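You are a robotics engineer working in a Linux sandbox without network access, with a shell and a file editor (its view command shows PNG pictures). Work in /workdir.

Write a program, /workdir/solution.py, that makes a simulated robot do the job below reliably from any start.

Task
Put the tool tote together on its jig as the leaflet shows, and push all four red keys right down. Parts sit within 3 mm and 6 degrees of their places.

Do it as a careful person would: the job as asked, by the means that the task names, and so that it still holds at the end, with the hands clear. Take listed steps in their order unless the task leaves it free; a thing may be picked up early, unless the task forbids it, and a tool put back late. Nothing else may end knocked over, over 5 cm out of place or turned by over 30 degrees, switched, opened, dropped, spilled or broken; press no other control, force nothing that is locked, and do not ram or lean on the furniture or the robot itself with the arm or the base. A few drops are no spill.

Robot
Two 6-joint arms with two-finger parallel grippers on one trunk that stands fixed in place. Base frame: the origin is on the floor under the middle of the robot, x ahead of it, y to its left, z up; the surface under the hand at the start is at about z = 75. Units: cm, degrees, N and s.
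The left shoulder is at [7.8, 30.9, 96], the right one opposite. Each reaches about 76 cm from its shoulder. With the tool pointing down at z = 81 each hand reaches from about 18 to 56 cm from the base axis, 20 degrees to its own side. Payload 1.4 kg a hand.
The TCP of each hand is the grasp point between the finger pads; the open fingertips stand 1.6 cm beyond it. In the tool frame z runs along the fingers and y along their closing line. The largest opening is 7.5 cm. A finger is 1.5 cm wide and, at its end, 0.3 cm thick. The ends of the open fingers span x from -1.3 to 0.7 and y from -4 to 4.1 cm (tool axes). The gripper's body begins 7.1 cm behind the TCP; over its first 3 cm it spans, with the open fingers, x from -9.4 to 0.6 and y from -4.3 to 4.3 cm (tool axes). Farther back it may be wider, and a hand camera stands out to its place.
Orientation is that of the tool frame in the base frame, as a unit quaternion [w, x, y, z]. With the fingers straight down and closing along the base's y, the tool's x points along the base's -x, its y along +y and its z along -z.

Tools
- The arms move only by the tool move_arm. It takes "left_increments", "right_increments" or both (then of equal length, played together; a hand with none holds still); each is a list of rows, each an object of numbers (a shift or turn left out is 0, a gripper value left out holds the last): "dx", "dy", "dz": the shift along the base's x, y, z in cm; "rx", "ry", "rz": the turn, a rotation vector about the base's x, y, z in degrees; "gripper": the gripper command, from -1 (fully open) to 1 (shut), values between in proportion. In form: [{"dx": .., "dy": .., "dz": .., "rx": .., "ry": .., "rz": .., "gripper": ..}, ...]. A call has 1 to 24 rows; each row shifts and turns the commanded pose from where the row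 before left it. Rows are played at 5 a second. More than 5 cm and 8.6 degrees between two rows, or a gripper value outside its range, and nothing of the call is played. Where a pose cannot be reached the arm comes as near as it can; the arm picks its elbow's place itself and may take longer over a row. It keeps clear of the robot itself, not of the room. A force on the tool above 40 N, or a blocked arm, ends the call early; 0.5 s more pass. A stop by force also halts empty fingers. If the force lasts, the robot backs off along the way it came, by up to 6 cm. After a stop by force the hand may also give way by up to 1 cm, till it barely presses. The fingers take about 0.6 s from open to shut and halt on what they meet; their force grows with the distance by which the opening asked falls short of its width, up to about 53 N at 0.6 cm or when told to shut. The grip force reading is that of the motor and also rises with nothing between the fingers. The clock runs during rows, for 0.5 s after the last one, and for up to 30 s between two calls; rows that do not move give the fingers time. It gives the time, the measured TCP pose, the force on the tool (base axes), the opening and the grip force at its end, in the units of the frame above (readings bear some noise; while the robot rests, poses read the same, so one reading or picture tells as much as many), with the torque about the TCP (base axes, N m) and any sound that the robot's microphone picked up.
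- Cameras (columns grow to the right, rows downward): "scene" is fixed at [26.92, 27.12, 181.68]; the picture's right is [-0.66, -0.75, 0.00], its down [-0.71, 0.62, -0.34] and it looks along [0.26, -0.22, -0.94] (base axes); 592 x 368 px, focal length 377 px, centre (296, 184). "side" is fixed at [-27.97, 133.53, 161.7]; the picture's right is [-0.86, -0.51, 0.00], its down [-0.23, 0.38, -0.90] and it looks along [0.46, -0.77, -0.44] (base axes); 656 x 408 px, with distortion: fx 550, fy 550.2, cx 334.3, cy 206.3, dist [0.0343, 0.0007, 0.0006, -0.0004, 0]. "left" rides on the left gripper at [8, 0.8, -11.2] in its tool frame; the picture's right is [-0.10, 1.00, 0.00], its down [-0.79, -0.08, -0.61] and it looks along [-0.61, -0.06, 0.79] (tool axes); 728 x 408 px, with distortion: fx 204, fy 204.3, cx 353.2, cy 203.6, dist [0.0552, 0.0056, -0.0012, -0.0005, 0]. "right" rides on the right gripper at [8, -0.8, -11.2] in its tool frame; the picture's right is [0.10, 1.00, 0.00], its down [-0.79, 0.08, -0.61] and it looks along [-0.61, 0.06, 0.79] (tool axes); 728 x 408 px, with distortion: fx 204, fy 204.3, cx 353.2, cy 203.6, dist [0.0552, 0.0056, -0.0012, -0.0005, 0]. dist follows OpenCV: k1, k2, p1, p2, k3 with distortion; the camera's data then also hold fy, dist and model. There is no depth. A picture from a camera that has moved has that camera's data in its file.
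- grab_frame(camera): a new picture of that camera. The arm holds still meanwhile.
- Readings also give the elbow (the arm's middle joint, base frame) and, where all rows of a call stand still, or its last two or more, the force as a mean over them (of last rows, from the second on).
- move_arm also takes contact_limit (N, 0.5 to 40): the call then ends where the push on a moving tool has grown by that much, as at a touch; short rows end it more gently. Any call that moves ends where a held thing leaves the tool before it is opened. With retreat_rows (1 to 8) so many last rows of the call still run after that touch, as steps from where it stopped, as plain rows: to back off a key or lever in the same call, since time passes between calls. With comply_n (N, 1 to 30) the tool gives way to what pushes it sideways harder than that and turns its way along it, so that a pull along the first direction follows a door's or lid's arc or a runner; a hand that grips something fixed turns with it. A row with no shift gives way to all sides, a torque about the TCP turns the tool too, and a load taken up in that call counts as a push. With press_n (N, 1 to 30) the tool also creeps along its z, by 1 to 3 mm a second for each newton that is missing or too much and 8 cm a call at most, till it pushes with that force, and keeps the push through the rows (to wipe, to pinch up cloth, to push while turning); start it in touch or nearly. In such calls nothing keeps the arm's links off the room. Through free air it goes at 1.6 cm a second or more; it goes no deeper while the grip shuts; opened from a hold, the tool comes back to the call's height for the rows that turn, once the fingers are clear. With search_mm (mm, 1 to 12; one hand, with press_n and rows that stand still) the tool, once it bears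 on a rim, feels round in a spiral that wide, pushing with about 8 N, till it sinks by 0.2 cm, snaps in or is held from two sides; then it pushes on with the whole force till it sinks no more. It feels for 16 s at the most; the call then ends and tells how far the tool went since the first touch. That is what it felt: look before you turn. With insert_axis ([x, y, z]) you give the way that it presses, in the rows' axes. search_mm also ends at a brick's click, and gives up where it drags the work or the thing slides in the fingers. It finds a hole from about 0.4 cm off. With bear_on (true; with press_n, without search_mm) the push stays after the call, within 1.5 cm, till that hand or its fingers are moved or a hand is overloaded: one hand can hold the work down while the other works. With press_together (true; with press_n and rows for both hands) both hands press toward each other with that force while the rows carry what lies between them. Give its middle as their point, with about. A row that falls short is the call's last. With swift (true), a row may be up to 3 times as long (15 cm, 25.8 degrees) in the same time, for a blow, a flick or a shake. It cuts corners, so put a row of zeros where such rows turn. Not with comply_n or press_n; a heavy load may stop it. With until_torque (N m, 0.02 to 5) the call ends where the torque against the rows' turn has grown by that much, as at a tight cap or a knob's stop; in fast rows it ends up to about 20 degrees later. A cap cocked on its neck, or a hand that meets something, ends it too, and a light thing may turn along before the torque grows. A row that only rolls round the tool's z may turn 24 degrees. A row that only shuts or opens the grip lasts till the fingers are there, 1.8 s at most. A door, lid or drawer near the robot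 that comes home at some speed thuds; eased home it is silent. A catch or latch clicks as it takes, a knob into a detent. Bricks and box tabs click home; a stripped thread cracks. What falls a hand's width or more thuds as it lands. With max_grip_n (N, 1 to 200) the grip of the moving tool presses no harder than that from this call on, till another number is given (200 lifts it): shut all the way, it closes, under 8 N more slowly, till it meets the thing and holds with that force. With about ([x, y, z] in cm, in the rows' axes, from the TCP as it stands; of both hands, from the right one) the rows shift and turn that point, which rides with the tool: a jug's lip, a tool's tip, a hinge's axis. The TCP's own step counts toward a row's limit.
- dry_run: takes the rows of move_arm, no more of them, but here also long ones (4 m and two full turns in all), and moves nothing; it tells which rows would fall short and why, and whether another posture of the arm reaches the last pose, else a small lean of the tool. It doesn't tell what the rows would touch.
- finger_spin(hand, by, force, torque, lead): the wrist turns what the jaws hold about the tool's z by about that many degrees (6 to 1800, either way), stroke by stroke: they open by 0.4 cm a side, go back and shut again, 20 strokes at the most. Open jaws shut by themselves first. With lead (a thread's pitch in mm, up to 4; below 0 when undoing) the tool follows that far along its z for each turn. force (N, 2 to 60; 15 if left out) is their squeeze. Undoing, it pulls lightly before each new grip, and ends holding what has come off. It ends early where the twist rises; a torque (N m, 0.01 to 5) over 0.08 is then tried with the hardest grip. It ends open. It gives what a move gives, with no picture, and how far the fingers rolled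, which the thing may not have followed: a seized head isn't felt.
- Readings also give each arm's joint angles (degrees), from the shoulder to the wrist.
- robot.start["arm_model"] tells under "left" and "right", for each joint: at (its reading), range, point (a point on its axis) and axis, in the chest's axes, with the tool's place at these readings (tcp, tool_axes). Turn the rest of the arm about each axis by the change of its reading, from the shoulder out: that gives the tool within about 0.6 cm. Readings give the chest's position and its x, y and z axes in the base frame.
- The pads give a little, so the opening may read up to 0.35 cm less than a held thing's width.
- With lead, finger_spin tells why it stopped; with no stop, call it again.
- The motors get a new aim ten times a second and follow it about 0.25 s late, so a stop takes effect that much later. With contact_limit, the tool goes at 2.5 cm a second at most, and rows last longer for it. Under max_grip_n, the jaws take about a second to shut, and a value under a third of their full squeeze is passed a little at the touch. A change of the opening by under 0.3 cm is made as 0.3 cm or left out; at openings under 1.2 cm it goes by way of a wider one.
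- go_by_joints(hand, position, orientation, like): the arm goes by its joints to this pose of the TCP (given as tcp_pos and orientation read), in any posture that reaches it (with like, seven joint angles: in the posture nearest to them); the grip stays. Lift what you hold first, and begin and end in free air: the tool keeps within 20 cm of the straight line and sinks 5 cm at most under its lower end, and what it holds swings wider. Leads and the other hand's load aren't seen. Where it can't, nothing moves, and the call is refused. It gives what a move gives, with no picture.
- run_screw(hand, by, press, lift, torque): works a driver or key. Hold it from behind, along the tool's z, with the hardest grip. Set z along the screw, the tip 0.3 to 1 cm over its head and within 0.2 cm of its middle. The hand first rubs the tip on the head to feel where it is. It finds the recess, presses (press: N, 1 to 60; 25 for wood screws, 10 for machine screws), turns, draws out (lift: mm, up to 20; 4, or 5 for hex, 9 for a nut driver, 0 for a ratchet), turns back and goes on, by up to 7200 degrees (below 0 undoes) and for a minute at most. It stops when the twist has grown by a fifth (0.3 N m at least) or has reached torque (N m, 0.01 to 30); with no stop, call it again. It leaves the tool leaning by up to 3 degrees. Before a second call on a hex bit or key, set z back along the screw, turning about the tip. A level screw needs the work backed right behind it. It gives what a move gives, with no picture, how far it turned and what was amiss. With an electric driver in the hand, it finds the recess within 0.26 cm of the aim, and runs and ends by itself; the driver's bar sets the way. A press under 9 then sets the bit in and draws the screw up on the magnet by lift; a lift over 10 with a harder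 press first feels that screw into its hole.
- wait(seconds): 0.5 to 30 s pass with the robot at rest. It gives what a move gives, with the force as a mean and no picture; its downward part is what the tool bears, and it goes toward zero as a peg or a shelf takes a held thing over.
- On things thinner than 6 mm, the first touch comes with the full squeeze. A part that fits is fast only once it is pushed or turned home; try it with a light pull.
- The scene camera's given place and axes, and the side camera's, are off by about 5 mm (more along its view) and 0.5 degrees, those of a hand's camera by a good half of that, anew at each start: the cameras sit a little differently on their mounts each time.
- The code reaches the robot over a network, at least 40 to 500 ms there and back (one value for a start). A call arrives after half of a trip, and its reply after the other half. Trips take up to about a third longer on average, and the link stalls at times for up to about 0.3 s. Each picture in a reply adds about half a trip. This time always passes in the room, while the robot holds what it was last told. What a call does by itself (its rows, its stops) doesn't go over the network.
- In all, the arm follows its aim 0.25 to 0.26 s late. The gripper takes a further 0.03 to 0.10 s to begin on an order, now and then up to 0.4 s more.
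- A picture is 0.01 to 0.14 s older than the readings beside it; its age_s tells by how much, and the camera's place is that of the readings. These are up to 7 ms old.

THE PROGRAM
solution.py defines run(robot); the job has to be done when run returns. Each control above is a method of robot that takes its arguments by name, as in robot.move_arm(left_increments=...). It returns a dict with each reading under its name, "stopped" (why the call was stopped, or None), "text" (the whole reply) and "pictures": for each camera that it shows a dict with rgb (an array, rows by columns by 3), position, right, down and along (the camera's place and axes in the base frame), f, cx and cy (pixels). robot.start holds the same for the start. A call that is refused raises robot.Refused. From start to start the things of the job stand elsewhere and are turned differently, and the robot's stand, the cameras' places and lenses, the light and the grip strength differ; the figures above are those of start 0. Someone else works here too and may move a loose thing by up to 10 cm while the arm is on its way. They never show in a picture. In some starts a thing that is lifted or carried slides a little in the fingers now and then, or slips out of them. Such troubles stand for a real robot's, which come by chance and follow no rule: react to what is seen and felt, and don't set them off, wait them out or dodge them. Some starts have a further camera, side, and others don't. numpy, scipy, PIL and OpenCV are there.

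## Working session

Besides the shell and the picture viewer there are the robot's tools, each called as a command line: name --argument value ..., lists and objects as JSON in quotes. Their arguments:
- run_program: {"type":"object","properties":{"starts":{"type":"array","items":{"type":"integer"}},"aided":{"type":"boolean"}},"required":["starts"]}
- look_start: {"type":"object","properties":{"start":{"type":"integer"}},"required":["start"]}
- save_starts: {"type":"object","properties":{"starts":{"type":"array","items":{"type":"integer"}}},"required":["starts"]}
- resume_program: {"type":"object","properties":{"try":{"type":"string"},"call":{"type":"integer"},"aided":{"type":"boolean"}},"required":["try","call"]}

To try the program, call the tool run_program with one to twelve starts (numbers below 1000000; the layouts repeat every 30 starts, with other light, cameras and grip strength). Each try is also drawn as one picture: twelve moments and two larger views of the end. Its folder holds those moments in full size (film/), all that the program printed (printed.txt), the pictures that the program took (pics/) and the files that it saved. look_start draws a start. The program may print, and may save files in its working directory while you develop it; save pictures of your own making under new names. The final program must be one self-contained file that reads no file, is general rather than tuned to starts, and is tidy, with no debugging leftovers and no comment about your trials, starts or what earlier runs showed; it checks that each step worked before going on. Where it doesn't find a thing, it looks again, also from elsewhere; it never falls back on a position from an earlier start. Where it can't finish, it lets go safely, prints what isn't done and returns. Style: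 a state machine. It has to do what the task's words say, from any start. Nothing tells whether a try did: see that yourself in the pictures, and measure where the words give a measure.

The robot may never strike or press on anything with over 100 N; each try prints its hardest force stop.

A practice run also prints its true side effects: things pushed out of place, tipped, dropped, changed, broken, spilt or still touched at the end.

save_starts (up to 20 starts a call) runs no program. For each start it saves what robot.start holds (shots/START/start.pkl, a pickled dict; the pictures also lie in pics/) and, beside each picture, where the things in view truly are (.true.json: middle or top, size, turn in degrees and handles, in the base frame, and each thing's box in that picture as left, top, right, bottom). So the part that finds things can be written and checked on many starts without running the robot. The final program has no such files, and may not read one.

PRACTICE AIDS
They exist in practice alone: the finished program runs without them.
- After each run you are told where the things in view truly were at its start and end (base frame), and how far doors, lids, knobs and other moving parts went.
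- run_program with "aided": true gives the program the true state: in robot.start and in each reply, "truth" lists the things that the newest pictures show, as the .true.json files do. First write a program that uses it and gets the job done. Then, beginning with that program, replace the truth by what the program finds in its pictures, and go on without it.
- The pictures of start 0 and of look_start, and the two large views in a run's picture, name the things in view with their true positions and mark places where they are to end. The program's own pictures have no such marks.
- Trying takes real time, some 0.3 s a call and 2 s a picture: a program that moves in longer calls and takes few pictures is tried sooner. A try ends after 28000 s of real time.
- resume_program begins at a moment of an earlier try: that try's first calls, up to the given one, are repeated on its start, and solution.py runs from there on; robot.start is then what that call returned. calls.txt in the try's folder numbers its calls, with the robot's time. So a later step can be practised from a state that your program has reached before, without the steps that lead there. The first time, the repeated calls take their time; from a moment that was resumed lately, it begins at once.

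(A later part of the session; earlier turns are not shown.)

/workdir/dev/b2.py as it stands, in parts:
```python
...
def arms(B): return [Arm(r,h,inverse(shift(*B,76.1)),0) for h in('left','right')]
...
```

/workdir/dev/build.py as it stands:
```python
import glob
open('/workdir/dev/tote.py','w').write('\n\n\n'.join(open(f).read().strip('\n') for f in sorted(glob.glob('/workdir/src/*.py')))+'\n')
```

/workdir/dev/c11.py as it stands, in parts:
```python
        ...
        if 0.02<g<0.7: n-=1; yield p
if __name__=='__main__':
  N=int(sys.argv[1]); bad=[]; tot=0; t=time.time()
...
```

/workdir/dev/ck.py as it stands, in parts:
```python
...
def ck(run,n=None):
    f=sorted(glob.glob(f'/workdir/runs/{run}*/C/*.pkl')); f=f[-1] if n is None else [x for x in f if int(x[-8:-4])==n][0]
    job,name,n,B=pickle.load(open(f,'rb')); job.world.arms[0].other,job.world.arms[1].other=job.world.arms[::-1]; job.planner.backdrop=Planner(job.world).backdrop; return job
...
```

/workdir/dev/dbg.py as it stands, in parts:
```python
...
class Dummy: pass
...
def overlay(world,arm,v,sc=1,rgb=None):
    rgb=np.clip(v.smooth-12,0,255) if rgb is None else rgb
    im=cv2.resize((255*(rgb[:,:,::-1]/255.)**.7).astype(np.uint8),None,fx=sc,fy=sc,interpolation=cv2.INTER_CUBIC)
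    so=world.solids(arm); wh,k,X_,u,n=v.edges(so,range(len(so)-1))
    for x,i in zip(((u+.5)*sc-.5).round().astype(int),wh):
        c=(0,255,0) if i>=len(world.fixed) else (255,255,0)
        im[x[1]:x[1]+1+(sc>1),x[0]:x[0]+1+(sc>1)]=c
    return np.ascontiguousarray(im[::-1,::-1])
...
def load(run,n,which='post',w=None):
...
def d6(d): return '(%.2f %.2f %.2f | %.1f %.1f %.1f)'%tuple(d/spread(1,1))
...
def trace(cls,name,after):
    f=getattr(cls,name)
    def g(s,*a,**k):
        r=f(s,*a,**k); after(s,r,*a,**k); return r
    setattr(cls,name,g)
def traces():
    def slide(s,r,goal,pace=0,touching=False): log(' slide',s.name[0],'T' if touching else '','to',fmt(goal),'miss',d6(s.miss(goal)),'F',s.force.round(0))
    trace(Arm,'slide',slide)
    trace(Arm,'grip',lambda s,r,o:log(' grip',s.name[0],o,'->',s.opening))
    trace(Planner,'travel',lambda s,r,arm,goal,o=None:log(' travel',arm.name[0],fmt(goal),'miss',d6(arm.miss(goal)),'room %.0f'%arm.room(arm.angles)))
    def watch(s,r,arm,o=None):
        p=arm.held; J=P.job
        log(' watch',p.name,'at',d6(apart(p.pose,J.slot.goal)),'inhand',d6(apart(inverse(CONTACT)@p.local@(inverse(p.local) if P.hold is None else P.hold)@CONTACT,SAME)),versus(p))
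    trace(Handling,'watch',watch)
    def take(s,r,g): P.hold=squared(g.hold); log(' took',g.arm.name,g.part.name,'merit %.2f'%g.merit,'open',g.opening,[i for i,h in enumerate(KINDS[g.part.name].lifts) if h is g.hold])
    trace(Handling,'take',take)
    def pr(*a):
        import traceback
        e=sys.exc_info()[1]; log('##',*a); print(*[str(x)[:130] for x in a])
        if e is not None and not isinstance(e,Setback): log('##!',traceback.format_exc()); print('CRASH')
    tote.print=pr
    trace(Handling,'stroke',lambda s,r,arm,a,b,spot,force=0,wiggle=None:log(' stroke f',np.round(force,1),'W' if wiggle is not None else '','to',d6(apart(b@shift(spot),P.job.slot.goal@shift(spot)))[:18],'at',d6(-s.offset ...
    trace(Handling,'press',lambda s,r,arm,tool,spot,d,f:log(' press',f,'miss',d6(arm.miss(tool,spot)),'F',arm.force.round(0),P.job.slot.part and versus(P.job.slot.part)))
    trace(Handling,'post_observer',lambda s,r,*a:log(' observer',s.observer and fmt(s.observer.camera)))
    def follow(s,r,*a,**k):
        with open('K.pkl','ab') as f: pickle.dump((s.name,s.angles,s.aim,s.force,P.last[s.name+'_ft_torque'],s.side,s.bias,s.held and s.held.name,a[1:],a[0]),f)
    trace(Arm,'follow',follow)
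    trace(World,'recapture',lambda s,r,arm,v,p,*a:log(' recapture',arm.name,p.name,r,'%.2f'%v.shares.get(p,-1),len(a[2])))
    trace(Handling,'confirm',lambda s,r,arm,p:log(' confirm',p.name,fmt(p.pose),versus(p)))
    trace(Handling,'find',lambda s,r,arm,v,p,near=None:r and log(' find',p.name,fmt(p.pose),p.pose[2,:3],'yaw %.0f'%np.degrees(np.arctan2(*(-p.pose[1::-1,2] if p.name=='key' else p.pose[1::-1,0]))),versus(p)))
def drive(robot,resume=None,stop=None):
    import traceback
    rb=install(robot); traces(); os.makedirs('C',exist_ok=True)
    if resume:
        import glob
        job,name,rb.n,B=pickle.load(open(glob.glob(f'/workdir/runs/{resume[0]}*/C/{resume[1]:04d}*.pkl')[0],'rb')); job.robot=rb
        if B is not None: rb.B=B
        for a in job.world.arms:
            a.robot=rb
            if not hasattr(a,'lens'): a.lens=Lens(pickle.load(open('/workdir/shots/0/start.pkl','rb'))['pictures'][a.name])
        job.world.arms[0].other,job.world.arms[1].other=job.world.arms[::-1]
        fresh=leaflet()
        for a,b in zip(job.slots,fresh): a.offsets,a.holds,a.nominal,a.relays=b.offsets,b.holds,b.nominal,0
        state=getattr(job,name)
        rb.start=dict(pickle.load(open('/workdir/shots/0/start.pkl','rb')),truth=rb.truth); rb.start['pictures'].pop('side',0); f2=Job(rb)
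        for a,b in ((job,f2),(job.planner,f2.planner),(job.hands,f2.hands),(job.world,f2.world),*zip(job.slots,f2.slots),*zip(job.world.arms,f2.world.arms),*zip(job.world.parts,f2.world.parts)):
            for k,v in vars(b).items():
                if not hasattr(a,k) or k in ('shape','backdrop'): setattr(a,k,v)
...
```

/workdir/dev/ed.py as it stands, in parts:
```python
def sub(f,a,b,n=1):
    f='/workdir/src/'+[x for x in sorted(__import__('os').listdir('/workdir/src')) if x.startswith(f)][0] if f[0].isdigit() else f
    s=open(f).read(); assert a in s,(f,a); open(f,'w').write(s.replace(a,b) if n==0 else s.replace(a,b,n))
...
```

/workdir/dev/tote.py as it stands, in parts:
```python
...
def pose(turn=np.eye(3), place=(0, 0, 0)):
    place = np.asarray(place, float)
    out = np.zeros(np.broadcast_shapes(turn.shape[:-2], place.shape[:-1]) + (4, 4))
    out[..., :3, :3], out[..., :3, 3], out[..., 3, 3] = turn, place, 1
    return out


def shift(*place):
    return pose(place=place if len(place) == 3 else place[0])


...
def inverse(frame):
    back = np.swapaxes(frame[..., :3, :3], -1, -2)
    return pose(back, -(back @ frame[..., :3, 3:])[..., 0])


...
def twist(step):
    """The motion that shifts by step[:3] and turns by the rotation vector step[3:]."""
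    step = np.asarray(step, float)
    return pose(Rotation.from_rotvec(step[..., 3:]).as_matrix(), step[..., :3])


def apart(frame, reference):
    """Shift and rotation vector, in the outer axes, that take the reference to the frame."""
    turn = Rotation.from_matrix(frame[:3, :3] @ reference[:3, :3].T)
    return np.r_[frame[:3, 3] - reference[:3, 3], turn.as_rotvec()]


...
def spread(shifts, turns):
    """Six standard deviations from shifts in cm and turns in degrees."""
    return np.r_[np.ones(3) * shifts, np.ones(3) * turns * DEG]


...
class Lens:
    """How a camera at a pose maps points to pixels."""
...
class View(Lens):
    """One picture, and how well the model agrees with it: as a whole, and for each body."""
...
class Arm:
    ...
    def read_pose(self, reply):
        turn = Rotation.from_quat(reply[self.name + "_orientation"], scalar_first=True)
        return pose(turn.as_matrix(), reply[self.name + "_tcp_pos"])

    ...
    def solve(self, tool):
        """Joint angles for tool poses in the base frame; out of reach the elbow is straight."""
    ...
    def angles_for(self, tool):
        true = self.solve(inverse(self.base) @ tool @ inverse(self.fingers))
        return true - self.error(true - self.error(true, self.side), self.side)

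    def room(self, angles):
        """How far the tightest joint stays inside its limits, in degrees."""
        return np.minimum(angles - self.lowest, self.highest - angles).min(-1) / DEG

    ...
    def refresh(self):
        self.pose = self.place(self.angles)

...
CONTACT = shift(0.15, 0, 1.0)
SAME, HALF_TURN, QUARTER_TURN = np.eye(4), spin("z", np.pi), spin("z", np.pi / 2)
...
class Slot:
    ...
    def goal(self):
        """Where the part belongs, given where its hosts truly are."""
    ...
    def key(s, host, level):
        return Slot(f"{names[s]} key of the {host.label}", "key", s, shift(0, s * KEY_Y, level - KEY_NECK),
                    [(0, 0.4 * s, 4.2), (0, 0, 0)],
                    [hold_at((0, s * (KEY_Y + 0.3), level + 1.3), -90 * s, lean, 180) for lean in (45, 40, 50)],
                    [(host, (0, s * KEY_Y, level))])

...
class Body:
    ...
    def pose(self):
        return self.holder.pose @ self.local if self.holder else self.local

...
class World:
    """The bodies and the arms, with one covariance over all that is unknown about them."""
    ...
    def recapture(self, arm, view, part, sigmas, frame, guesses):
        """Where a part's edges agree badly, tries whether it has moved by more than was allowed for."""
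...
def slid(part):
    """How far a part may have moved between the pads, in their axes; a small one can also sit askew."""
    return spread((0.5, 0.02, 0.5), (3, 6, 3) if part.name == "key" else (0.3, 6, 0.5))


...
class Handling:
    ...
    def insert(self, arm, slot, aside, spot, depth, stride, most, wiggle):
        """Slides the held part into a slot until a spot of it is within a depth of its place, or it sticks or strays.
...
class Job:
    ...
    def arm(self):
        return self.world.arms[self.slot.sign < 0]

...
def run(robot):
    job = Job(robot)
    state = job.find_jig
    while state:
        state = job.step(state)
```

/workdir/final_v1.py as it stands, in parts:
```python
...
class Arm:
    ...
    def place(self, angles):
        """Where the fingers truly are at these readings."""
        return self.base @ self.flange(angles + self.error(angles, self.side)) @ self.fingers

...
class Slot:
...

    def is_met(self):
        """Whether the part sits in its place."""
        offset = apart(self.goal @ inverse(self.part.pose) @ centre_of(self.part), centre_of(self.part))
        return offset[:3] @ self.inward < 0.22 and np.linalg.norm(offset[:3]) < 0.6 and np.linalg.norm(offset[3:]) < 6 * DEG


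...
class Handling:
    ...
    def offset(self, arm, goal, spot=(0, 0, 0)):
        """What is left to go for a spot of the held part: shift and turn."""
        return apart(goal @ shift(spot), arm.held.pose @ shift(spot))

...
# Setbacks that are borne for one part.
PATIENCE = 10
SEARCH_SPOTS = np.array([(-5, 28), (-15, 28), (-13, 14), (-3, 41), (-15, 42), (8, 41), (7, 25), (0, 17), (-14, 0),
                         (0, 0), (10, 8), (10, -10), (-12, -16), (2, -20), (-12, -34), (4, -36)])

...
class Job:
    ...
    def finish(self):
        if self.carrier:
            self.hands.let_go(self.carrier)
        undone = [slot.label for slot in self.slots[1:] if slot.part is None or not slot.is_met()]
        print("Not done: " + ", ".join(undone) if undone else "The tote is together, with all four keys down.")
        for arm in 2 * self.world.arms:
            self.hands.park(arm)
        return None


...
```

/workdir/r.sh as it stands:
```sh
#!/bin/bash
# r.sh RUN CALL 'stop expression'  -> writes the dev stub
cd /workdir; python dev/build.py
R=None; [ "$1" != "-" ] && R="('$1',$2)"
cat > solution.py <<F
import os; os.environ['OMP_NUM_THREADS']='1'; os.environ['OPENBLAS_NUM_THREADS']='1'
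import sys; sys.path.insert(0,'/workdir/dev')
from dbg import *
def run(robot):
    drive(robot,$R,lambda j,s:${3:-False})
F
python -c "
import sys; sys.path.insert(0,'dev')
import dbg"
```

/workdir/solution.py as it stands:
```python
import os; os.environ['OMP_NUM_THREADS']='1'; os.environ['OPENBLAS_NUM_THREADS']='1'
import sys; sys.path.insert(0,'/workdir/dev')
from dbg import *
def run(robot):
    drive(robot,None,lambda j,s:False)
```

```bash
cd /workdir; cat dev/ck.py; for s in 60 62 78; do grep -n "== fit_key right key of the handle" -A7 runs/064_start$s/log.txt | cut -c1-200; done
```

```text
import sys,glob; sys.path.insert(0,'/workdir/dev')
from dbg import *
def ck(run,n=None):
    f=sorted(glob.glob(f'/workdir/runs/{run}*/C/*.pkl')); f=f[-1] if n is None else [x for x in f if int(x[-8:-4])==n][0]
    job,name,n,B=pickle.load(open(f,'rb')); job.world.arms[0].other,job.world.arms[1].other=job.world.arms[::-1]; job.planner.backdrop=Planner(job.world).backdrop; return job
def why(pl,arm,goal,opening=None):
    load=carry(arm.held.local,arm.held.shape.outline) if arm.held else None; widest=max(arm.opening,opening or 0)
    for level in (-9,3,6,9,12,15,18,21,25):
        legs=pl.way(arm,goal,level,widest,load)
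        print(level,'up',pl.arm_gaps(arm,legs[0],arm.opening,load=load).round(1)[:12],'across %.1f'%pl.arm_gaps(arm,legs[1],widest,load=load).min(),'down',pl.arm_gaps(arm,legs[2],opening or arm.opening,load=load).round(1)[-12:])
874:[812] == fit_key right key of the handle t=1450
875-[817]  travel l (-10.03 -16.35 15.44) miss (-0.16 -0.25 0.26 | -0.2 -0.0 -0.2) room 35
876-[817]  observer (-21.46 -8.76 14.25)
877-[818] look left fit 0.76 0.5s bottom:0.97 end:0.66 side:0.71 side:0.58 divider:0.59 handle:0.79 key:0.61 key:0.87
878-[818]  recapture left key False 0.61 0
879-[819] look right fit 0.88 0.5s bottom:0.79 end:0.96 end:0.80 side:0.87 side:0.85 divider:0.73 divider:0.64 handle:0.64 key:0.51
880-[819]  watch key at (0.22 -0.49 4.42 | 0.5 -0.3 -0.2) inhand (0.01 0.00 -0.04 | -0.1 0.5 0.1) true(0.2 -12.5 17.2 y90 t1) est-true(-0.04 0.04 0.05)
881-[820]  slide r  to (-0.06 -13.21 18.10) miss (0.07 -0.04 0.29 | -0.1 -0.5 0.3) F [ 0. -1. -0.]
841:[771] == fit_key right key of the handle t=1243
842-[775]  travel l (-7.32 -10.22 18.13) miss (-0.46 -0.20 -0.13 | -0.1 0.4 -0.4) room 38
843-[775]  observer (-19.90 -5.80 19.68)
844-[776] look left fit 0.76 0.6s bottom:0.96 end:0.95 end:0.68 side:0.70 side:0.68 divider:0.67 divider:0.46 handle:0.85 key:0.63
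845-[776]  recapture left key False 0.63 0
846-[777] look right fit 0.86 0.5s bottom:0.86 end:0.87 end:0.77 side:0.82 side:0.92 divider:0.69 divider:0.65 handle:0.82 key:0.47
847-[777]  watch key at (0.11 -0.62 4.34 | 0.0 0.1 0.0) inhand (-0.09 0.00 -0.10 | -0.0 0.1 -0.0) true(0.0 -12.6 17.0 y91 t0) est-true(0.04 -0.03 0.13)
848-[778]  slide r  to (-0.08 -13.14 18.09) miss (-0.10 0.13 -0.05 | -0.1 -0.1 0.1) F [ 2. -2.  1.]
818:[753] == fit_key right key of the handle t=1240
819-[757]  travel l (-7.15 -10.13 18.03) miss (-0.35 0.10 -0.30 | 0.1 0.0 -0.3) room 36
820-[757]  observer (-20.00 -6.07 19.91)
821-[758] look left fit 0.72 0.5s bottom:0.94 end:0.95 end:0.74 side:0.53 side:0.61 divider:0.46 divider:0.51 handle:0.74 key:0.56
822-[758]  recapture left key False 0.56 0
823-[759] look right fit 0.86 0.5s bottom:0.72 end:0.95 end:0.78 side:0.78 side:0.88 divider:0.65 divider:0.60 handle:0.69 key:0.37
824-[759]  watch key at (0.13 -0.67 4.25 | 0.2 -0.3 -0.0) inhand (-0.05 0.01 -0.13 | -0.0 0.3 0.2) true(0.1 -12.7 16.9 y90 t0) est-true(0.04 -0.07 0.15)
825-[760]  slide r  to (0.00 -13.24 18.05) miss (0.01 0.07 0.24 | 0.1 -0.3 -0.1) F [-5. -0. -0.]
```

```bash
cd /workdir; cat > dev/rep.py <<'F'
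import sys; sys.path.insert(0,'dev')
from ck import *
import dbg, json, tote as T
from PIL import Image
dbg.World.look=dbg._look
def pic(run,n):
    j=json.load(open(f'runs/{run}/pics/{n}.json')); j['rgb']=np.array(Image.open(f'runs/{run}/pics/{n}.png').convert('RGB')); return j
def replay(dev,call,run,pairs,show=None):
    j=ck(dev,call); w=j.world; st=pickle.load(open('shots/0/start.pkl','rb'))
    cur={}
    class Rb:
        def grab_frame(s,camera): return dict(pictures={camera:cur[camera]})
    mounts={a.name:inverse(a.read_pose(st))@Lens(st['pictures'][a.name]).pose for a in w.arms}
    for a in w.arms: a.robot=Rb()
    left,right=w.arms; j.hands.observer=left; left.opening=7.5; key=right.held; first=key.local
    for k,(nl,nr) in enumerate(pairs):
        for a,n in ((left,nl),(right,nr)):
            cur[a.name]=p=pic(run,f'{n}_{a.name}'); before=a.angles
            a.angles=a.solve(Lens(p).pose@inverse(mounts[a.name])); a.travelled+=np.abs(a.angles-before).max(); a.refresh()
        try: j.hands.watch(right)
        except Setback as e: print(e)
        print(run,nl,'inhand',d6(apart(inverse(CONTACT)@key.local@inverse(first)@CONTACT,SAME)),'room %.0f'%right.room(right.angles_for(shift(0,0,3.2)@j.slot.goal@inverse(key.local))))
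        if show:
            v=View(cur['left']); v.pose=left.camera; cv2.imwrite(f'v/rep_{run[-2:]}_{k}.png',overlay(w,left,v,3,cur['left']['rgb']))
trace(World,'recapture',lambda s,r,arm,v,p,*a:print('   recapture',r,'%.2f'%v.shares.get(p,-1),len(a[2])))
trace(World,'look',lambda s,v,arm,*a:print('   look',arm.name,'%.2f'%v.fit,'%.2f'%v.shares.get(s.arms[1].held,-1)))
if __name__=='__main__':
    replay('064_start60',812,'060_start60',[(869,870),(872,873)],1)
    replay('064_start62',771,'061_start62',[(844,845),(849,850),(852,853)],1)
    replay('064_start78',753,'063_start78',[(848,849),(852,853),(858,859)],1)
F
python dev/rep.py
```

```text
   look left 0.74 0.26
   recapture True 0.85 1
   look right 0.86 0.42
060_start60 869 inhand (0.18 0.00 -0.13 | -3.9 1.3 0.2) room -1
   look left 0.78 0.84
   look right 0.87 0.43
060_start60 872 inhand (0.19 0.00 -0.12 | -4.3 1.4 0.4) room -2
   look left 0.77 0.60
   recapture False 0.60 0
   look right 0.85 0.30
061_start62 844 inhand (0.09 0.00 -0.00 | -0.1 0.2 -0.0) room 20
   look left 0.78 0.41
   recapture False 0.41 0
   look right 0.84 0.46
061_start62 849 inhand (0.11 -0.00 0.03 | -0.1 0.2 0.0) room 20
   look left 0.79 0.51
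   recapture False 0.51 0
   look right 0.74 0.51
061_start62 852 inhand (0.11 -0.01 0.03 | -0.1 0.2 0.1) room 20
   look left 0.67 0.05
   recapture True 0.56 1
   look right 0.84 0.26
063_start78 848 inhand (-0.23 0.01 0.08 | -1.2 0.6 0.2) room 19
   look left 0.71 0.43
   recapture False 0.43 0
   look right 0.83 0.27
063_start78 852 inhand (-0.24 0.01 0.13 | -1.4 0.8 0.2) room 18
   look left 0.71 0.61
   recapture False 0.61 0
   look right 0.83 0.44
063_start78 858 inhand (-0.25 0.01 0.15 | -1.3 1.2 0.2) room 18
```

```bash
cd /workdir; cat > dev/rep2.py <<'F'
import sys; sys.path.insert(0,'dev')
from rep import *
# perturb the true in-hand pose a little and see what skew the re-match ends with
def trial(dev,call,run,nl,nr,seed):
    j=ck(dev,call); w=j.world; st=pickle.load(open('shots/0/start.pkl','rb')); cur={}
    class Rb:
        def grab_frame(s,camera): return dict(pictures={camera:cur[camera]})
    for a,n in zip(w.arms,(nl,nr)):
        m=inverse(a.read_pose(st))@Lens(st['pictures'][a.name]).pose; a.robot=Rb()
        cur[a.name]=p=pic(run,f'{n}_{a.name}'); b=a.angles; a.angles=a.solve(Lens(p).pose@inverse(m)); a.travelled+=np.abs(a.angles-b).max(); a.refresh()
    left,right=w.arms; j.hands.observer=left; left.opening=7.5; key=right.held; first=key.local
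    r=np.random.default_rng(seed); key.local=CONTACT@twist(r.normal(size=6)*spread((.25,0,.25),(0,4,0)))@inverse(CONTACT)@key.local
    try: j.hands.watch(right)
    except Setback as e: pass
    return apart(inverse(CONTACT)@key.local@inverse(first)@CONTACT,SAME)/spread(1,1)
import builtins,rep; rep.print=lambda *a:None
for a in (('064_start60',812,'060_start60',869,870),('064_start62',771,'061_start62',849,850),('064_start62',771,'061_start62',844,845),('064_start78',753,'063_start78',848,849)):
    D=np.array([trial(*a,s) for s in range(10)]); print(a[2:4],'skew',np.hypot(D[:,3],D[:,5]).round(1),'swing',D[:,4].round(0),'sd',D[:,[0,2]].std(0))
F
time python dev/rep2.py
```

```text
('060_start60', 869) skew [3.2 1.8 1.9 2.4 5.1 1.8 1.9 2.  2.1 0. ] swing [1. 2. 2. 2. 1. 1. 2. 2. 2. 6.] sd [0.08 0.06]
('061_start62', 849) skew [ 0.1  8.7  1.9  7.5  0.9  0.  15.7  0.1  1.2  7.5] swing [-1. -3. -0. -2.  0.  5. -5. -1. -1. -3.] sd [0.08 0.1 ]
('061_start62', 844) skew [ 0.1  0.2 15.7  0.9  1.8  1.5  2.9  0.2  4.6  7. ] swing [-2.  3. -5. -0. -1. -0. -1. -1. -1. -3.] sd [0.04 0.09]
('063_start78', 848) skew [ 6.5  5.3 10.4  8.8  7.3 14.5  4.1 15.6  3.8  2.3] swing [ 1. -1. -1. -1. -0. -2.  0. -4.  1.  1.] sd [0.05 0.09]
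real	1m40.743s
user	3m11.534s
sys	0m1.741s
```

```bash
cd /workdir; python - <<'F'
import sys; sys.path.insert(0,'dev')
from ed import *
import glob
print(open('dev/ed.py').read())
F
grep -n "slid(\|def slid" -B1 -A3 src/*.py | cut -c1-190
```

```text
def sub(f,a,b,n=1):
    f='/workdir/src/'+[x for x in sorted(__import__('os').listdir('/workdir/src')) if x.startswith(f)][0] if f[0].isdigit() else f
    s=open(f).read(); assert a in s,(f,a); open(f,'w').write(s.replace(a,b) if n==0 else s.replace(a,b,n))
def cut(f,start,end,new):
    f='/workdir/src/'+[x for x in sorted(__import__('os').listdir('/workdir/src')) if x.startswith(f)][0] if f[0].isdigit() else f
    s=open(f).read(); i=s.index(start); e=s.index(end,i+1) if end else len(s); open(f,'w').write(s[:i]+new+s[e:])

src/40_arm.py-225-
src/40_arm.py:226:    def slide(self, goal, pace=1.2, touching=False):
src/40_arm.py-227-        """Moves the fingers along a straight line."""
src/40_arm.py-228-        count = rows_for([self.pose, goal], pace)
src/40_arm.py-229-        path = self.angles_for(between(self.pose, goal, eased(count)))
--
src/55_finder.py-2-
src/55_finder.py:3:def slid(part):
src/55_finder.py-4-    """How far a part may have moved between the pads, in their axes; a small one can also sit askew."""
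src/55_finder.py-5-    return spread((0.5, 0.02, 0.5), (3, 6, 3) if part.name == "key" else (0.3, 6, 0.5))
src/55_finder.py-6-
--
src/55_finder.py-94-
src/55_finder.py:95:    def slides(self, patch):
src/55_finder.py-96-        """Poses that could account for a patch if the part has sunk and swung between the pads."""
src/55_finder.py-97-        pads, rays = self.part.holder.pose @ CONTACT, self.view.rays(patch[::len(patch) // 160 + 1])
src/55_finder.py-98-        downhill, held = pads[:3, 1] * pads[2, 1] - Z, inverse(pads) @ self.part.pose
--
src/55_finder.py-100-            yield climb(lambda drawn: self.score(rays, drawn @ held), shift(fall * downhill) @ pads,
src/55_finder.py:101:                        np.diag((2 * slid(self.part)) ** 2), 4, 120) @ held, 0
src/55_finder.py-102-
src/55_finder.py-103-    def guesses(self, patch):
src/55_finder.py-104-        """Poses that could account for a patch, each with a bonus for being likely."""
--
src/70_skills.py-198-            found = Finder(self.world, eye, view, part).candidates(centre_of(part)[:3, 3]) if share < 0.4 else []
src/70_skills.py:199:            self.world.recapture(eye, view, part, slid(part), arm.pose @ CONTACT, [place for place, _ in found])
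src/70_skills.py-200-        if self.observer:
src/70_skills.py-201-            self.observe(arm)
src/70_skills.py-202-        if np.abs(apart(inverse(part.local) @ CONTACT, inverse(before) @ CONTACT) / spread(1.5, 15)).max() > 1:
```

```bash
cd /workdir; python - <<'F'
import sys; sys.path.insert(0,'dev')
from ed import *
sub('55','''def slid(part):
    """How far a part may have moved between the pads, in their axes; a small one can also sit askew."""
    return spread((0.5, 0.02, 0.5), (3, 6, 3) if part.name == "key" else (0.3, 6, 0.5))
''','''# How far a part may have moved between the pads, in their axes; a key can also sit a little askew.
SLID = spread((0.5, 0.02, 0.5), (0.3, 6, 0.5))
KEY_SLID = spread((0.5, 0.02, 0.5), (2, 6, 2))
''')
sub('55','np.diag((2 * slid(self.part)) ** 2)','np.diag((2 * SLID) ** 2)')
sub('70','self.world.recapture(eye, view, part, slid(part), arm.pose @ CONTACT, [place for place, _ in found])',
 'self.world.recapture(eye, view, part, KEY_SLID if part.name == "key" else SLID, arm.pose @ CONTACT,\n                                 [place for place, _ in found])')
F
python dev/build.py; OMP_NUM_THREADS=1 python dev/rep2.py; grep -l "recapture.*key True" runs/04*/log.txt runs/05*/log.txt | wc -l;  grep -h -A2 "recapture.*key True" runs/04[5-9]*/log.txt runs/05*/log.txt | grep "watch key" | cut -c1-200 | head -50
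```

```text
('060_start60', 869) skew [1.6 1.2 1.2 1.2 0.7 1.2 1.  1.9 1.3 0. ] swing [2. 2. 2. 2. 2. 2. 2. 2. 2. 6.] sd [0.08 0.06]
('061_start62', 849) skew [0.1 0.2 0.3 0.2 0.2 0.  0.4 0.1 0.1 0.9] swing [-1.  3.  0.  0. -0.  5.  0. -1. -9.  0.] sd [0.17 0.1 ]
('061_start62', 844) skew [0.1 0.2 0.5 0.5 1.6 0.9 1.2 0.2 0.7 0.4] swing [-2.  3.  0.  0. -1. -0. -1. -1. -0. -0.] sd [0.03 0.04]
('063_start78', 848) skew [0.2 1.4 1.2 1.3 0.2 0.1 1.  1.4 1.1 0.9] swing [2. 2. 1. 2. 4. 4. 2. 2. 2. 2.] sd [0.04 0.03]
28
[271]  watch key at (0.15 -0.54 4.01 | -0.4 0.0 -4.4) inhand (-0.16 -0.01 0.10 | -3.0 -0.6 2.9) true(0.1 -12.6 7.6 y90 t1) est-true(-0.02 -0.03 0.00)
[157]  watch key at (-10.17 16.60 1.39 | -4.5 0.6 0.3) inhand (0.13 -0.01 -0.47 | -0.7 4.4 0.1) true(-10.1 28.8 4.7 y-89 t0) est-true(-0.07 -0.04 0.27)
[168]  watch key at (-0.08 0.38 4.06 | 4.4 1.1 0.3) inhand (0.07 -0.01 -0.36 | -1.0 0.1 -0.5) true(-0.1 12.6 7.5 y-90 t5) est-true(0.01 -0.05 0.14)
[263]  watch key at (0.05 -0.36 4.22 | 0.4 -0.8 -1.0) inhand (-0.09 0.01 -0.06 | -1.2 0.3 -0.3) true(-0.1 -12.4 7.8 y90 t1) est-true(0.11 -0.02 0.03)
[752]  watch key at (-13.61 8.77 -11.66 | 81.5 -26.8 -38.2) inhand (-0.51 0.00 0.64 | 6.0 -6.0 0.6) true(-13.0 -3.0 1.7 y-131 t86) est-true(-0.54 -0.44 -0.58)
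[648]  watch key at (0.10 0.40 4.22 | -1.8 -0.1 2.5) inhand (-0.07 -0.00 -0.22 | 1.8 1.7 -1.6) true(0.1 12.4 16.9 y-90 t0) est-true(0.10 -0.03 0.11)
[711]  watch key at (-6.91 37.20 -10.24 | 34.4 106.1 108.1) inhand (0.24 -0.02 0.20 | 0.8 -0.7 -9.6) true(-7.0 25.0 2.7 y-53 t90) est-true(0.02 0.03 -0.18)
[761]  watch key at (-0.08 -0.09 1.73 | -1.0 2.1 -2.5) inhand (0.02 0.01 0.02 | -1.1 -1.0 3.2) true(-0.2 -12.0 14.5 y91 t0) est-true(0.03 -0.04 -0.05)
[267]  watch key at (-12.82 19.15 -0.94 | -36.7 -99.8 106.6) inhand (-0.02 0.01 0.19 | -0.7 4.0 0.8) true(-13.0 6.9 2.8 y-103 t90) est-true(0.10 0.20 -0.11)
[184]  watch key at (0.04 0.08 0.06 | 0.4 0.5 -0.2) inhand (0.02 -0.02 -0.18 | -0.6 0.2 -0.0) true(0.0 12.2 3.6 y-90 t0) est-true(-0.00 0.03 0.05)
[698]  watch key at (-12.94 -14.55 -9.92 | -0.1 -127.0 -126.7) inhand (-0.22 -0.03 0.32 | 1.3 -0.1 -1.0) true(-12.9 -2.0 2.9 y-37 t90) est-true(0.03 -0.42 0.01)
[823]  watch key at (-0.01 0.03 0.09 | 1.0 -0.3 -2.6) inhand (-0.10 0.01 0.11 | -2.6 0.8 2.6) true(-0.1 -11.9 13.0 y92 t0) est-true(0.06 0.05 -0.14)
[826]  watch key at (0.12 -0.42 0.11 | -5.1 -0.1 1.0) inhand (-0.18 -0.00 0.07 | -1.8 -4.6 1.2) true(0.2 -12.2 13.0 y93 t1) est-true(0.05 -0.14 -0.12)
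[874]  watch key at (-0.44 44.32 -9.88 | 85.3 -21.7 -5.2) inhand (0.13 0.01 -0.00 | -0.8 5.8 5.1) true(-0.6 31.9 3.1 y150 t87) est-true(0.08 0.27 -0.19)
[879]  watch key at (-12.88 8.94 -10.51 | 79.1 -55.5 -49.4) inhand (0.13 -0.01 -0.06 | 0.1 3.4 1.9) true(-13.2 -3.2 2.4 y133 t91) est-true(0.27 0.06 -0.13)
[184]  watch key at (-12.94 -9.29 -0.86 | 55.8 -82.2 -85.2) inhand (-0.15 -0.01 -0.07 | 0.1 2.5 0.2) true(-12.9 2.9 2.8 y167 t90) est-true(-0.03 -0.06 -0.04)
[673]  watch key at (-6.49 13.72 -10.08 | 78.4 37.0 48.5) inhand (0.43 0.06 -0.22 | -4.2 -5.7 8.3) true(-6.5 25.9 2.8 y109 t90) est-true(0.07 0.03 -0.09)
[745]  watch key at (-0.65 43.90 -9.96 | 83.4 6.7 28.8) inhand (0.05 -0.02 0.13 | -0.9 5.5 8.7) true(-1.0 32.2 3.0 y179 t84) est-true(0.27 -0.45 -0.16)
[750]  watch key at (-12.89 19.35 -10.53 | 86.5 -29.6 -30.3) inhand (0.19 -0.03 0.06 | -1.2 5.5 7.0) true(-12.8 7.4 2.4 y-63 t91) est-true(-0.17 -0.19 -0.13)
[802]  watch key at (-12.69 8.61 -9.63 | -61.0 -82.1 79.9) inhand (-0.20 -0.00 -0.03 | 0.3 -0.9 -0.0) true(-12.7 -3.2 3.1 y34 t91) est-true(0.03 -0.07 0.06)
[291]  watch key at (-12.92 9.05 -0.96 | -55.7 -81.0 85.4) inhand (0.03 -0.00 -0.08 | -0.1 3.9 -0.5) true(-12.8 -3.0 2.7 y91 t90) est-true(-0.04 -0.01 -0.07)
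[830]  watch key at (-6.65 37.89 -9.58 | -7.9 -108.3 -126.6) inhand (-0.13 0.02 -0.38 | -1.3 8.3 -1.3) true(-6.8 25.7 3.2 y155 t82) est-true(0.02 0.09 0.05)
[860]  watch key at (-12.51 9.03 -9.79 | -71.8 -65.4 64.1) inhand (-0.14 -0.00 -0.05 | 0.4 0.1 0.0) true(-12.8 -2.9 3.0 y58 t90) est-true(0.13 -0.06 0.06)
[158]  watch key at (-9.96 16.63 1.87 | -5.6 -2.9 -1.9) inhand (0.13 -0.02 -0.43 | 1.4 5.0 3.1) true(-10.0 28.9 5.1 y-90 t0) est-true(0.04 -0.10 0.37)
[254]  watch key at (-12.70 9.44 -0.76 | -56.5 -81.8 85.3) inhand (-0.11 0.03 0.11 | -0.4 3.0 -1.3) true(-12.8 -2.8 3.0 y51 t91) est-true(0.13 0.13 -0.18)
[686]  watch key at (0.04 -0.06 1.60 | -2.1 -0.3 0.1) inhand (-0.12 0.00 0.01 | 0.6 1.8 -0.1) true(0.1 12.0 14.4 y-90 t0) est-true(-0.01 0.01 0.01)
[758]  watch key at (-16.40 14.18 -9.89 | -36.9 -102.3 104.5) inhand (-0.20 0.01 0.07 | 0.1 1.4 -0.1) true(-16.5 2.1 2.9 y142 t90) est-true(-0.00 0.08 0.01)
[50]  watch key at (-11.45 -7.81 2.31 | 59.5 -88.1 -79.7) inhand (-1.00 0.05 0.65 | 1.0 -4.2 -0.6) true(-12.1 3.1 2.6 y-47 t94) est-true(0.69 -0.24 -0.29)
[288]  watch key at (-13.01 9.28 -0.90 | -55.7 -82.5 86.0) inhand (-0.12 0.00 0.02 | 0.1 2.2 -0.6) true(-13.2 -2.9 2.8 y151 t90) est-true(0.02 0.08 -0.11)
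[767]  watch key at (-6.19 43.62 -9.61 | 81.5 -11.5 -39.0) inhand (-0.18 -0.03 -0.12 | -0.1 9.0 -0.4) true(-6.3 31.5 3.3 y179 t81) est-true(0.04 0.06 -0.11)
[747]  watch key at (-7.16 46.24 -9.94 | 17.1 116.9 117.5) inhand (0.31 -0.03 0.11 | -0.2 -0.6 -10.1) true(-7.3 34.1 2.9 y-25 t90) est-true(0.05 0.01 -0.03)
[753]  watch key at (-12.91 8.85 -10.60 | 75.5 -56.3 -56.3) inhand (0.29 -0.03 0.31 | -0.8 -1.5 -7.3) true(-12.9 -3.3 2.5 y11 t91) est-true(-0.12 0.03 -0.29)
```

```bash
cd /workdir; python - <<'F'
import sys; sys.path.insert(0,'dev')
from ed import *
sub('45','''    def is_met(self):
        """Whether the part sits in its place."""''','''    def is_met(self, short=0.22):
        """Whether the part sits in its place, or at most so much short of it."""''')
sub('45','return offset[:3] @ self.inward < 0.22 and','return offset[:3] @ self.inward < short and')
sub('80','if slot.part is None or not slot.is_met()]','if slot.part is None or not slot.is_met(TOLERANCE)]')
sub('80','''PATIENCE = 10
''','''PATIENCE = 10
TOLERANCE = 0.3
''')
F
./r.sh - -; sync
```

```text
(no output)
```

run_program --starts '[82,83,84,85,86,87,88,89]' --aided true

```text
start 82: the program ran to its end; ended at 1560 s after 892 calls; force stops 0; side effects: none; picture: runs/065_start82/film.png
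truly, at the start (base frame, cm): tote end middle [56.5, -19.2, 83.4], turned -90.0 degrees; tote handle middle [50.5, 44.0, 76.9], turned 0.0 degrees; tote end middle [56.5, 25.2, 83.4], turned 90.0 degrees; tenon key middle [33.9, 35.5, 76.8], turned 2.0 degrees; tote side middle [51.5, -27.0, 78.6], turned 0.0 degrees; tenon key middle [46.1, 32.3, 76.8], turned -87.0 degrees; tote side middle [51.5, -33.0, 78.6], turned 180.0 degrees; tenon key middle [37.8, 24.8, 76.8], turned 108.0 degrees; tote divider middle [56.5, 32.0, 78.5], turned 0.0 degrees; tenon key middle [32.3, 22.7, 76.8], turned 178.0 degrees; tote divider middle [56.5, 37.5, 78.5], turned 0.0 degrees; tote bottom middle [51.5, 3.0, 78.7], turned -90.0 degrees; tool tote jig board middle [49.0, 3.0, 77.2], turned -90.0 degrees
truly, at the end (base frame, cm): tote end middle [51.5, -7.7, 83.4], turned -90.0 degrees; tote handle middle [51.4, 3.0, 88.3], turned -90.0 degrees; tote end middle [51.4, 13.8, 83.4], turned 90.0 degrees; tenon key middle [51.5, -9.2, 79.7], turned 90.0 degrees; tote side middle [46.4, 3.0, 82.4], turned 90.0 degrees; tenon key middle [51.3, 15.2, 88.9], turned -90.0 degrees; tote side middle [56.4, 3.1, 82.4], turned -90.0 degrees; tenon key middle [51.5, -9.1, 88.9], turned 89.0 degrees; tote divider middle [51.4, -0.5, 82.3], turned 0.0 degrees; tenon key middle [51.4, 15.2, 79.7], turned -90.0 degrees; tote divider middle [51.4, 6.5, 82.3], turned 0.0 degrees
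right key of the handle, fetch: the fingers did not close on the key
The tote is together, with all four keys down.

start 83: the program ran to its end; ended at 1615 s after 988 calls; force stops 0; side effects: none; picture: runs/065_start83/film.png
truly, at the start (base frame, cm): tote end middle [51.5, -24.2, 83.4], turned -90.0 degrees; tote handle middle [45.5, 39.0, 76.9], turned 0.0 degrees; tote end middle [51.5, 20.2, 83.4], turned 90.0 degrees; tenon key middle [36.2, 34.9, 76.8], turned -1.0 degrees; tote side middle [46.5, -32.0, 78.6], turned 0.0 degrees; tenon key middle [26.9, 29.6, 76.8], turned 20.0 degrees; tote side middle [46.5, -38.0, 78.6], turned -180.0 degrees; tenon key middle [26.8, 20.0, 76.8], turned 178.0 degrees; tote divider middle [51.5, 27.0, 78.5], turned 0.0 degrees; tenon key middle [41.8, 19.8, 77.2], turned -92.0 degrees; tote divider middle [51.5, 32.5, 78.5], turned 0.0 degrees; tote bottom middle [46.5, -2.0, 78.7], turned -90.0 degrees; tool tote jig board middle [44.0, -2.0, 77.2], turned -90.0 degrees
truly, at the end (base frame, cm): tote end middle [46.4, -12.7, 83.4], turned -90.0 degrees; tote handle middle [46.6, -1.8, 88.3], turned -90.0 degrees; tote end middle [46.6, 8.8, 83.4], turned 89.0 degrees; tenon key middle [46.5, -14.0, 88.9], turned 90.0 degrees; tote side middle [41.5, -1.8, 82.4], turned 90.0 degrees; tenon key middle [46.5, -14.2, 79.7], turned 90.0 degrees; tote side middle [51.5, -1.9, 82.4], turned -90.0 degrees; tenon key middle [46.6, 10.4, 88.9], turned -91.0 degrees; tote divider middle [46.5, -5.4, 82.3], turned 0.0 degrees; tenon key middle [46.6, 10.3, 79.7], turned -91.0 degrees; tote divider middle [46.5, 1.6, 82.3], turned 0.0 degrees
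right key of the bottom, fetch: the key is no longer where it was
left divider, fit_divider: the divider does not go in
The tote is together, with all four keys down.

start 84: the program ran to its end; ended at 1572 s after 931 calls; force stops 0; side effects: none; picture: runs/065_start84/film.png
truly, at the start (base frame, cm): tote end middle [56.5, -29.2, 83.4], turned -90.0 degrees; tote handle middle [43.6, 37.4, 76.9], turned -175.0 degrees; tote end middle [56.5, 15.2, 83.4], turned 90.0 degrees; tenon key middle [38.3, 27.4, 76.8], turned -110.0 degrees; tote side middle [51.5, -37.0, 78.6], turned 0.0 degrees; tenon key middle [45.4, 20.7, 76.8], turned 1.0 degrees; tote side middle [51.5, -43.0, 78.6], turned -180.0 degrees; tenon key middle [46.0, 16.5, 76.8], turned -90.0 degrees; tote divider middle [56.5, 22.0, 78.5], turned 0.0 degrees; tenon key middle [41.5, 8.0, 76.8], turned -31.0 degrees; tote divider middle [56.5, 27.5, 78.5], turned 0.0 degrees; tote bottom middle [51.5, -7.0, 78.7], turned -90.0 degrees; tool tote jig board middle [49.0, -7.0, 77.2], turned -90.0 degrees
truly, at the end (base frame, cm): tote end middle [51.3, -17.8, 83.4], turned -90.0 degrees; tote handle middle [51.4, -7.1, 88.3], turned 90.0 degrees; tote end middle [51.5, 3.7, 83.4], turned 89.0 degrees; tenon key middle [51.4, -19.2, 88.9], turned 90.0 degrees; tote side middle [46.5, -7.0, 82.4], turned 90.0 degrees; tenon key middle [51.5, 5.1, 88.9], turned -90.0 degrees; tote side middle [56.4, -7.1, 82.4], turned -90.0 degrees; tenon key middle [51.4, -19.3, 79.7], turned 90.0 degrees; tote divider middle [51.4, -10.6, 82.3], turned 0.0 degrees; tenon key middle [51.5, 5.2, 79.7], turned -90.0 degrees; tote divider middle [51.5, -3.6, 82.3], turned 0.0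 degrees
left key of the bottom, fetch: the fingers did not close on the key
left divider, fit_divider: the divider does not go in
left key of the handle, fetch: the key is no longer where it was
The tote is together, with all four keys down.

start 85: the program ran to its end; ended at 1567 s after 908 calls; force stops 0; side effects: none; picture: runs/065_start85/film.png
truly, at the start (base frame, cm): tote end middle [56.5, -24.2, 83.4], turned -90.0 degrees; tote handle middle [50.9, 45.1, 76.7], turned 12.0 degrees; tote end middle [56.5, 20.2, 83.4], turned 90.0 degrees; tenon key middle [46.6, 32.9, 76.8], turned -67.0 degrees; tote side middle [51.5, -32.0, 78.6], turned 0.0 degrees; tenon key middle [38.1, 26.1, 76.8], turned -81.0 degrees; tote side middle [51.5, -38.0, 78.6], turned -180.0 degrees; tenon key middle [47.9, 24.0, 76.8], turned 144.0 degrees; tote divider middle [56.5, 27.0, 78.5], turned 0.0 degrees; tenon key middle [49.0, 15.8, 76.8], turned 78.0 degrees; tote divider middle [56.5, 32.5, 78.5], turned 0.0 degrees; tote bottom middle [51.5, -2.0, 78.7], turned -90.0 degrees; tool tote jig board middle [49.0, -2.0, 77.2], turned -90.0 degrees
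truly, at the end (base frame, cm): tote end middle [51.4, -12.7, 83.4], turned -90.0 degrees; tote handle middle [51.4, -2.1, 88.3], turned -90.0 degrees; tote end middle [51.5, 8.8, 83.4], turned 90.0 degrees; tenon key middle [51.5, 10.1, 88.9], turned -90.0 degrees; tote side middle [46.4, -2.0, 82.4], turned 90.0 degrees; tenon key middle [51.4, -14.1, 88.9], turned 90.0 degrees; tote side middle [56.4, -2.0, 82.4], turned -90.0 degrees; tenon key middle [51.4, -14.2, 79.7], turned 90.0 degrees; tote divider middle [51.4, -5.4, 82.3], turned 0.0 degrees; tenon key middle [51.5, 10.2, 79.7], turned -90.0 degrees; tote divider middle [51.4, 1.6, 82.3], turned 0.0 degrees
right key of the bottom, relay: the key is no longer where it was
right key of the handle, relay: the key has slid in the fingers
The tote is together, with all four keys down.

start 86: the program ran to its end; ended at 1466 s after 893 calls; force stops 0; side effects: none; picture: runs/065_start86/film.png
truly, at the start (base frame, cm): tote end middle [56.5, -24.2, 83.4], turned -90.0 degrees; tote handle middle [50.5, 39.0, 76.9], turned 0.0 degrees; tote end middle [56.5, 20.2, 83.4], turned 90.0 degrees; tenon key middle [47.1, 35.6, 76.8], turned 160.0 degrees; tote side middle [51.5, -32.0, 78.6], turned 0.0 degrees; tenon key middle [33.4, 30.4, 76.8], turned -103.0 degrees; tote side middle [51.5, -38.0, 78.6], turned 180.0 degrees; tenon key middle [46.4, 22.8, 76.8], turned -155.0 degrees; tote divider middle [56.5, 27.0, 78.5], turned 0.0 degrees; tenon key middle [38.9, 15.2, 76.8], turned 95.0 degrees; tote divider middle [56.5, 32.5, 78.5], turned 0.0 degrees; tote bottom middle [51.5, -2.0, 78.7], turned -90.0 degrees; tool tote jig board middle [49.0, -2.0, 77.2], turned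 -90.0 degrees
truly, at the end (base frame, cm): tote end middle [51.4, -12.8, 83.4], turned -90.0 degrees; tote handle middle [51.5, -2.1, 88.3], turned -90.0 degrees; tote end middle [51.6, 8.8, 83.4], turned 90.0 degrees; tenon key middle [51.5, 10.1, 88.9], turned -90.0 degrees; tote side middle [46.5, -1.9, 82.4], turned 90.0 degrees; tenon key middle [51.6, 10.2, 79.7], turned -91.0 degrees; tote side middle [56.5, -2.0, 82.4], turned -90.0 degrees; tenon key middle [51.4, -14.2, 88.9], turned 90.0 degrees; tote divider middle [51.4, -5.5, 82.3], turned 0.0 degrees; tenon key middle [51.3, -14.2, 79.7], turned 90.0 degrees; tote divider middle [51.5, 1.5, 82.3], turned 0.0 degrees
left key of the bottom, fetch: the key is no longer where it was
right key of the handle, fetch: the fingers did not close on the key
The tote is together, with all four keys down.

start 87: the program ran to its end; ended at 1220 s after 808 calls; force stops 0; side effects: none; picture: runs/065_start87/film.png
truly, at the start (base frame, cm): tote end middle [56.5, -19.2, 83.4], turned -90.0 degrees; tote handle middle [50.5, 44.0, 76.9], turned 0.0 degrees; tote end middle [56.5, 25.2, 83.4], turned 90.0 degrees; tenon key middle [35.4, 39.4, 76.8], turned 59.0 degrees; tote side middle [51.5, -27.0, 78.6], turned 0.0 degrees; tenon key middle [36.7, 32.7, 76.8], turned -69.0 degrees; tote side middle [51.5, -33.0, 78.6], turned 180.0 degrees; tenon key middle [44.9, 28.1, 76.8], turned -116.0 degrees; tote divider middle [56.5, 32.0, 78.5], turned 0.0 degrees; tenon key middle [33.9, 26.0, 76.8], turned -83.0 degrees; tote divider middle [56.5, 37.5, 78.5], turned 0.0 degrees; tote bottom middle [51.5, 3.0, 78.7], turned -90.0 degrees; tool tote jig board middle [49.0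, 3.0, 77.2], turned -90.0 degrees
truly, at the end (base frame, cm): tote end middle [51.5, -7.5, 83.4], turned -90.0 degrees; tote handle middle [51.5, 3.5, 88.3], turned -90.0 degrees; tote end middle [51.6, 13.9, 83.4], turned 90.0 degrees; tenon key middle [51.5, 15.6, 88.9], turned -90.0 degrees; tote side middle [46.5, 3.2, 82.4], turned 90.0 degrees; tenon key middle [51.6, 15.3, 79.7], turned -90.0 degrees; tote side middle [56.5, 3.2, 82.4], turned -90.0 degrees; tenon key middle [51.5, -8.7, 88.9], turned 90.0 degrees; tote divider middle [51.5, -0.3, 82.3], turned 0.0 degrees; tenon key middle [51.5, -9.1, 79.7], turned 90.0 degrees; tote divider middle [51.5, 6.7, 82.3], turned 0.0 degrees
handle, fetch: the fingers did not close on the handle
The tote is together, with all four keys down.

start 88: the program ran to its end; ended at 1508 s after 871 calls; force stops 0; side effects: none; picture: runs/065_start88/film.png
truly, at the start (base frame, cm): tote end middle [51.5, -24.2, 83.4], turned -90.0 degrees; tote handle middle [44.8, 40.6, 76.9], turned -1.0 degrees; tote end middle [51.5, 20.2, 83.4], turned 90.0 degrees; tenon key middle [41.3, 35.2, 76.8], turned 123.0 degrees; tote side middle [46.5, -32.0, 78.6], turned 0.0 degrees; tenon key middle [31.5, 24.2, 76.8], turned 19.0 degrees; tote side middle [46.5, -38.0, 78.6], turned 180.0 degrees; tenon key middle [42.4, 22.2, 76.8], turned 114.0 degrees; tote divider middle [51.5, 27.0, 78.5], turned 0.0 degrees; tenon key middle [33.7, 12.1, 76.8], turned -47.0 degrees; tote divider middle [51.5, 32.5, 78.5], turned 0.0 degrees; tote bottom middle [46.5, -2.0, 78.7], turned -90.0 degrees; tool tote jig board middle [44.0, -2.0, 77.2], turned -90.0 degrees
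truly, at the end (base frame, cm): tote end middle [46.3, -12.8, 83.4], turned -91.0 degrees; tote handle middle [46.5, -2.2, 88.3], turned -91.0 degrees; tote end middle [46.6, 8.7, 83.4], turned 89.0 degrees; tenon key middle [46.6, 10.0, 88.9], turned -91.0 degrees; tote side middle [41.5, -2.0, 82.4], turned 89.0 degrees; tenon key middle [46.4, -14.2, 79.7], turned 89.0 degrees; tote side middle [51.5, -2.1, 82.4], turned -91.0 degrees; tenon key middle [46.3, -14.2, 88.9], turned 89.0 degrees; tote divider middle [46.4, -5.5, 82.3], turned -1.0 degrees; tenon key middle [46.6, 10.2, 79.7], turned -91.0 degrees; tote divider middle [46.5, 1.5, 82.3], turned -1.0 degrees
right key of the handle, fetch: the fingers did not close on the key
right key of the handle, fetch: the key has slid in the fingers
The tote is together, with all four keys down.

start 89: the program ran to its end; ended at 1555 s after 911 calls; force stops 0; side effects: none; picture: runs/065_start89/film.png
truly, at the start (base frame, cm): tote end middle [51.5, -24.2, 83.4], turned -90.0 degrees; tote handle middle [45.5, 39.0, 76.9], turned 0.0 degrees; tote end middle [51.5, 20.2, 83.4], turned 90.0 degrees; tenon key middle [38.3, 42.7, 76.8], turned 37.0 degrees; tote side middle [46.5, -32.0, 78.6], turned 0.0 degrees; tenon key middle [32.0, 28.7, 76.8], turned 136.0 degrees; tote side middle [46.5, -38.0, 78.6], turned 180.0 degrees; tenon key middle [30.1, 24.0, 76.8], turned -85.0 degrees; tote divider middle [51.5, 27.0, 78.5], turned 0.0 degrees; tenon key middle [40.5, 18.0, 76.8], turned -98.0 degrees; tote divider middle [51.5, 32.5, 78.5], turned 0.0 degrees; tote bottom middle [46.5, -2.0, 78.7], turned -90.0 degrees; tool tote jig board middle [44.0, -2.0, 77.2],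 turned -90.0 degrees
truly, at the end (base frame, cm): tote end middle [46.3, -12.7, 83.4], turned -91.0 degrees; tote handle middle [46.4, -2.0, 88.3], turned -90.0 degrees; tote end middle [46.6, 8.8, 83.4], turned 90.0 degrees; tenon key middle [46.5, 10.2, 88.9], turned -90.0 degrees; tote side middle [41.5, -1.9, 82.4], turned 89.0 degrees; tenon key middle [46.4, -14.1, 88.9], turned 92.0 degrees; tote side middle [51.5, -2.0, 82.4], turned -91.0 degrees; tenon key middle [46.4, -14.2, 79.7], turned 89.0 degrees; tote divider middle [46.4, -5.5, 82.3], turned -1.0 degrees; tenon key middle [46.6, 10.2, 79.7], turned -90.0 degrees; tote divider middle [46.5, 1.5, 82.3], turned -1.0 degrees
left end, fetch: the key has slid in the fingers
right divider, fit_divider: the divider does not go in
The tote is together, with all four keys down.
```

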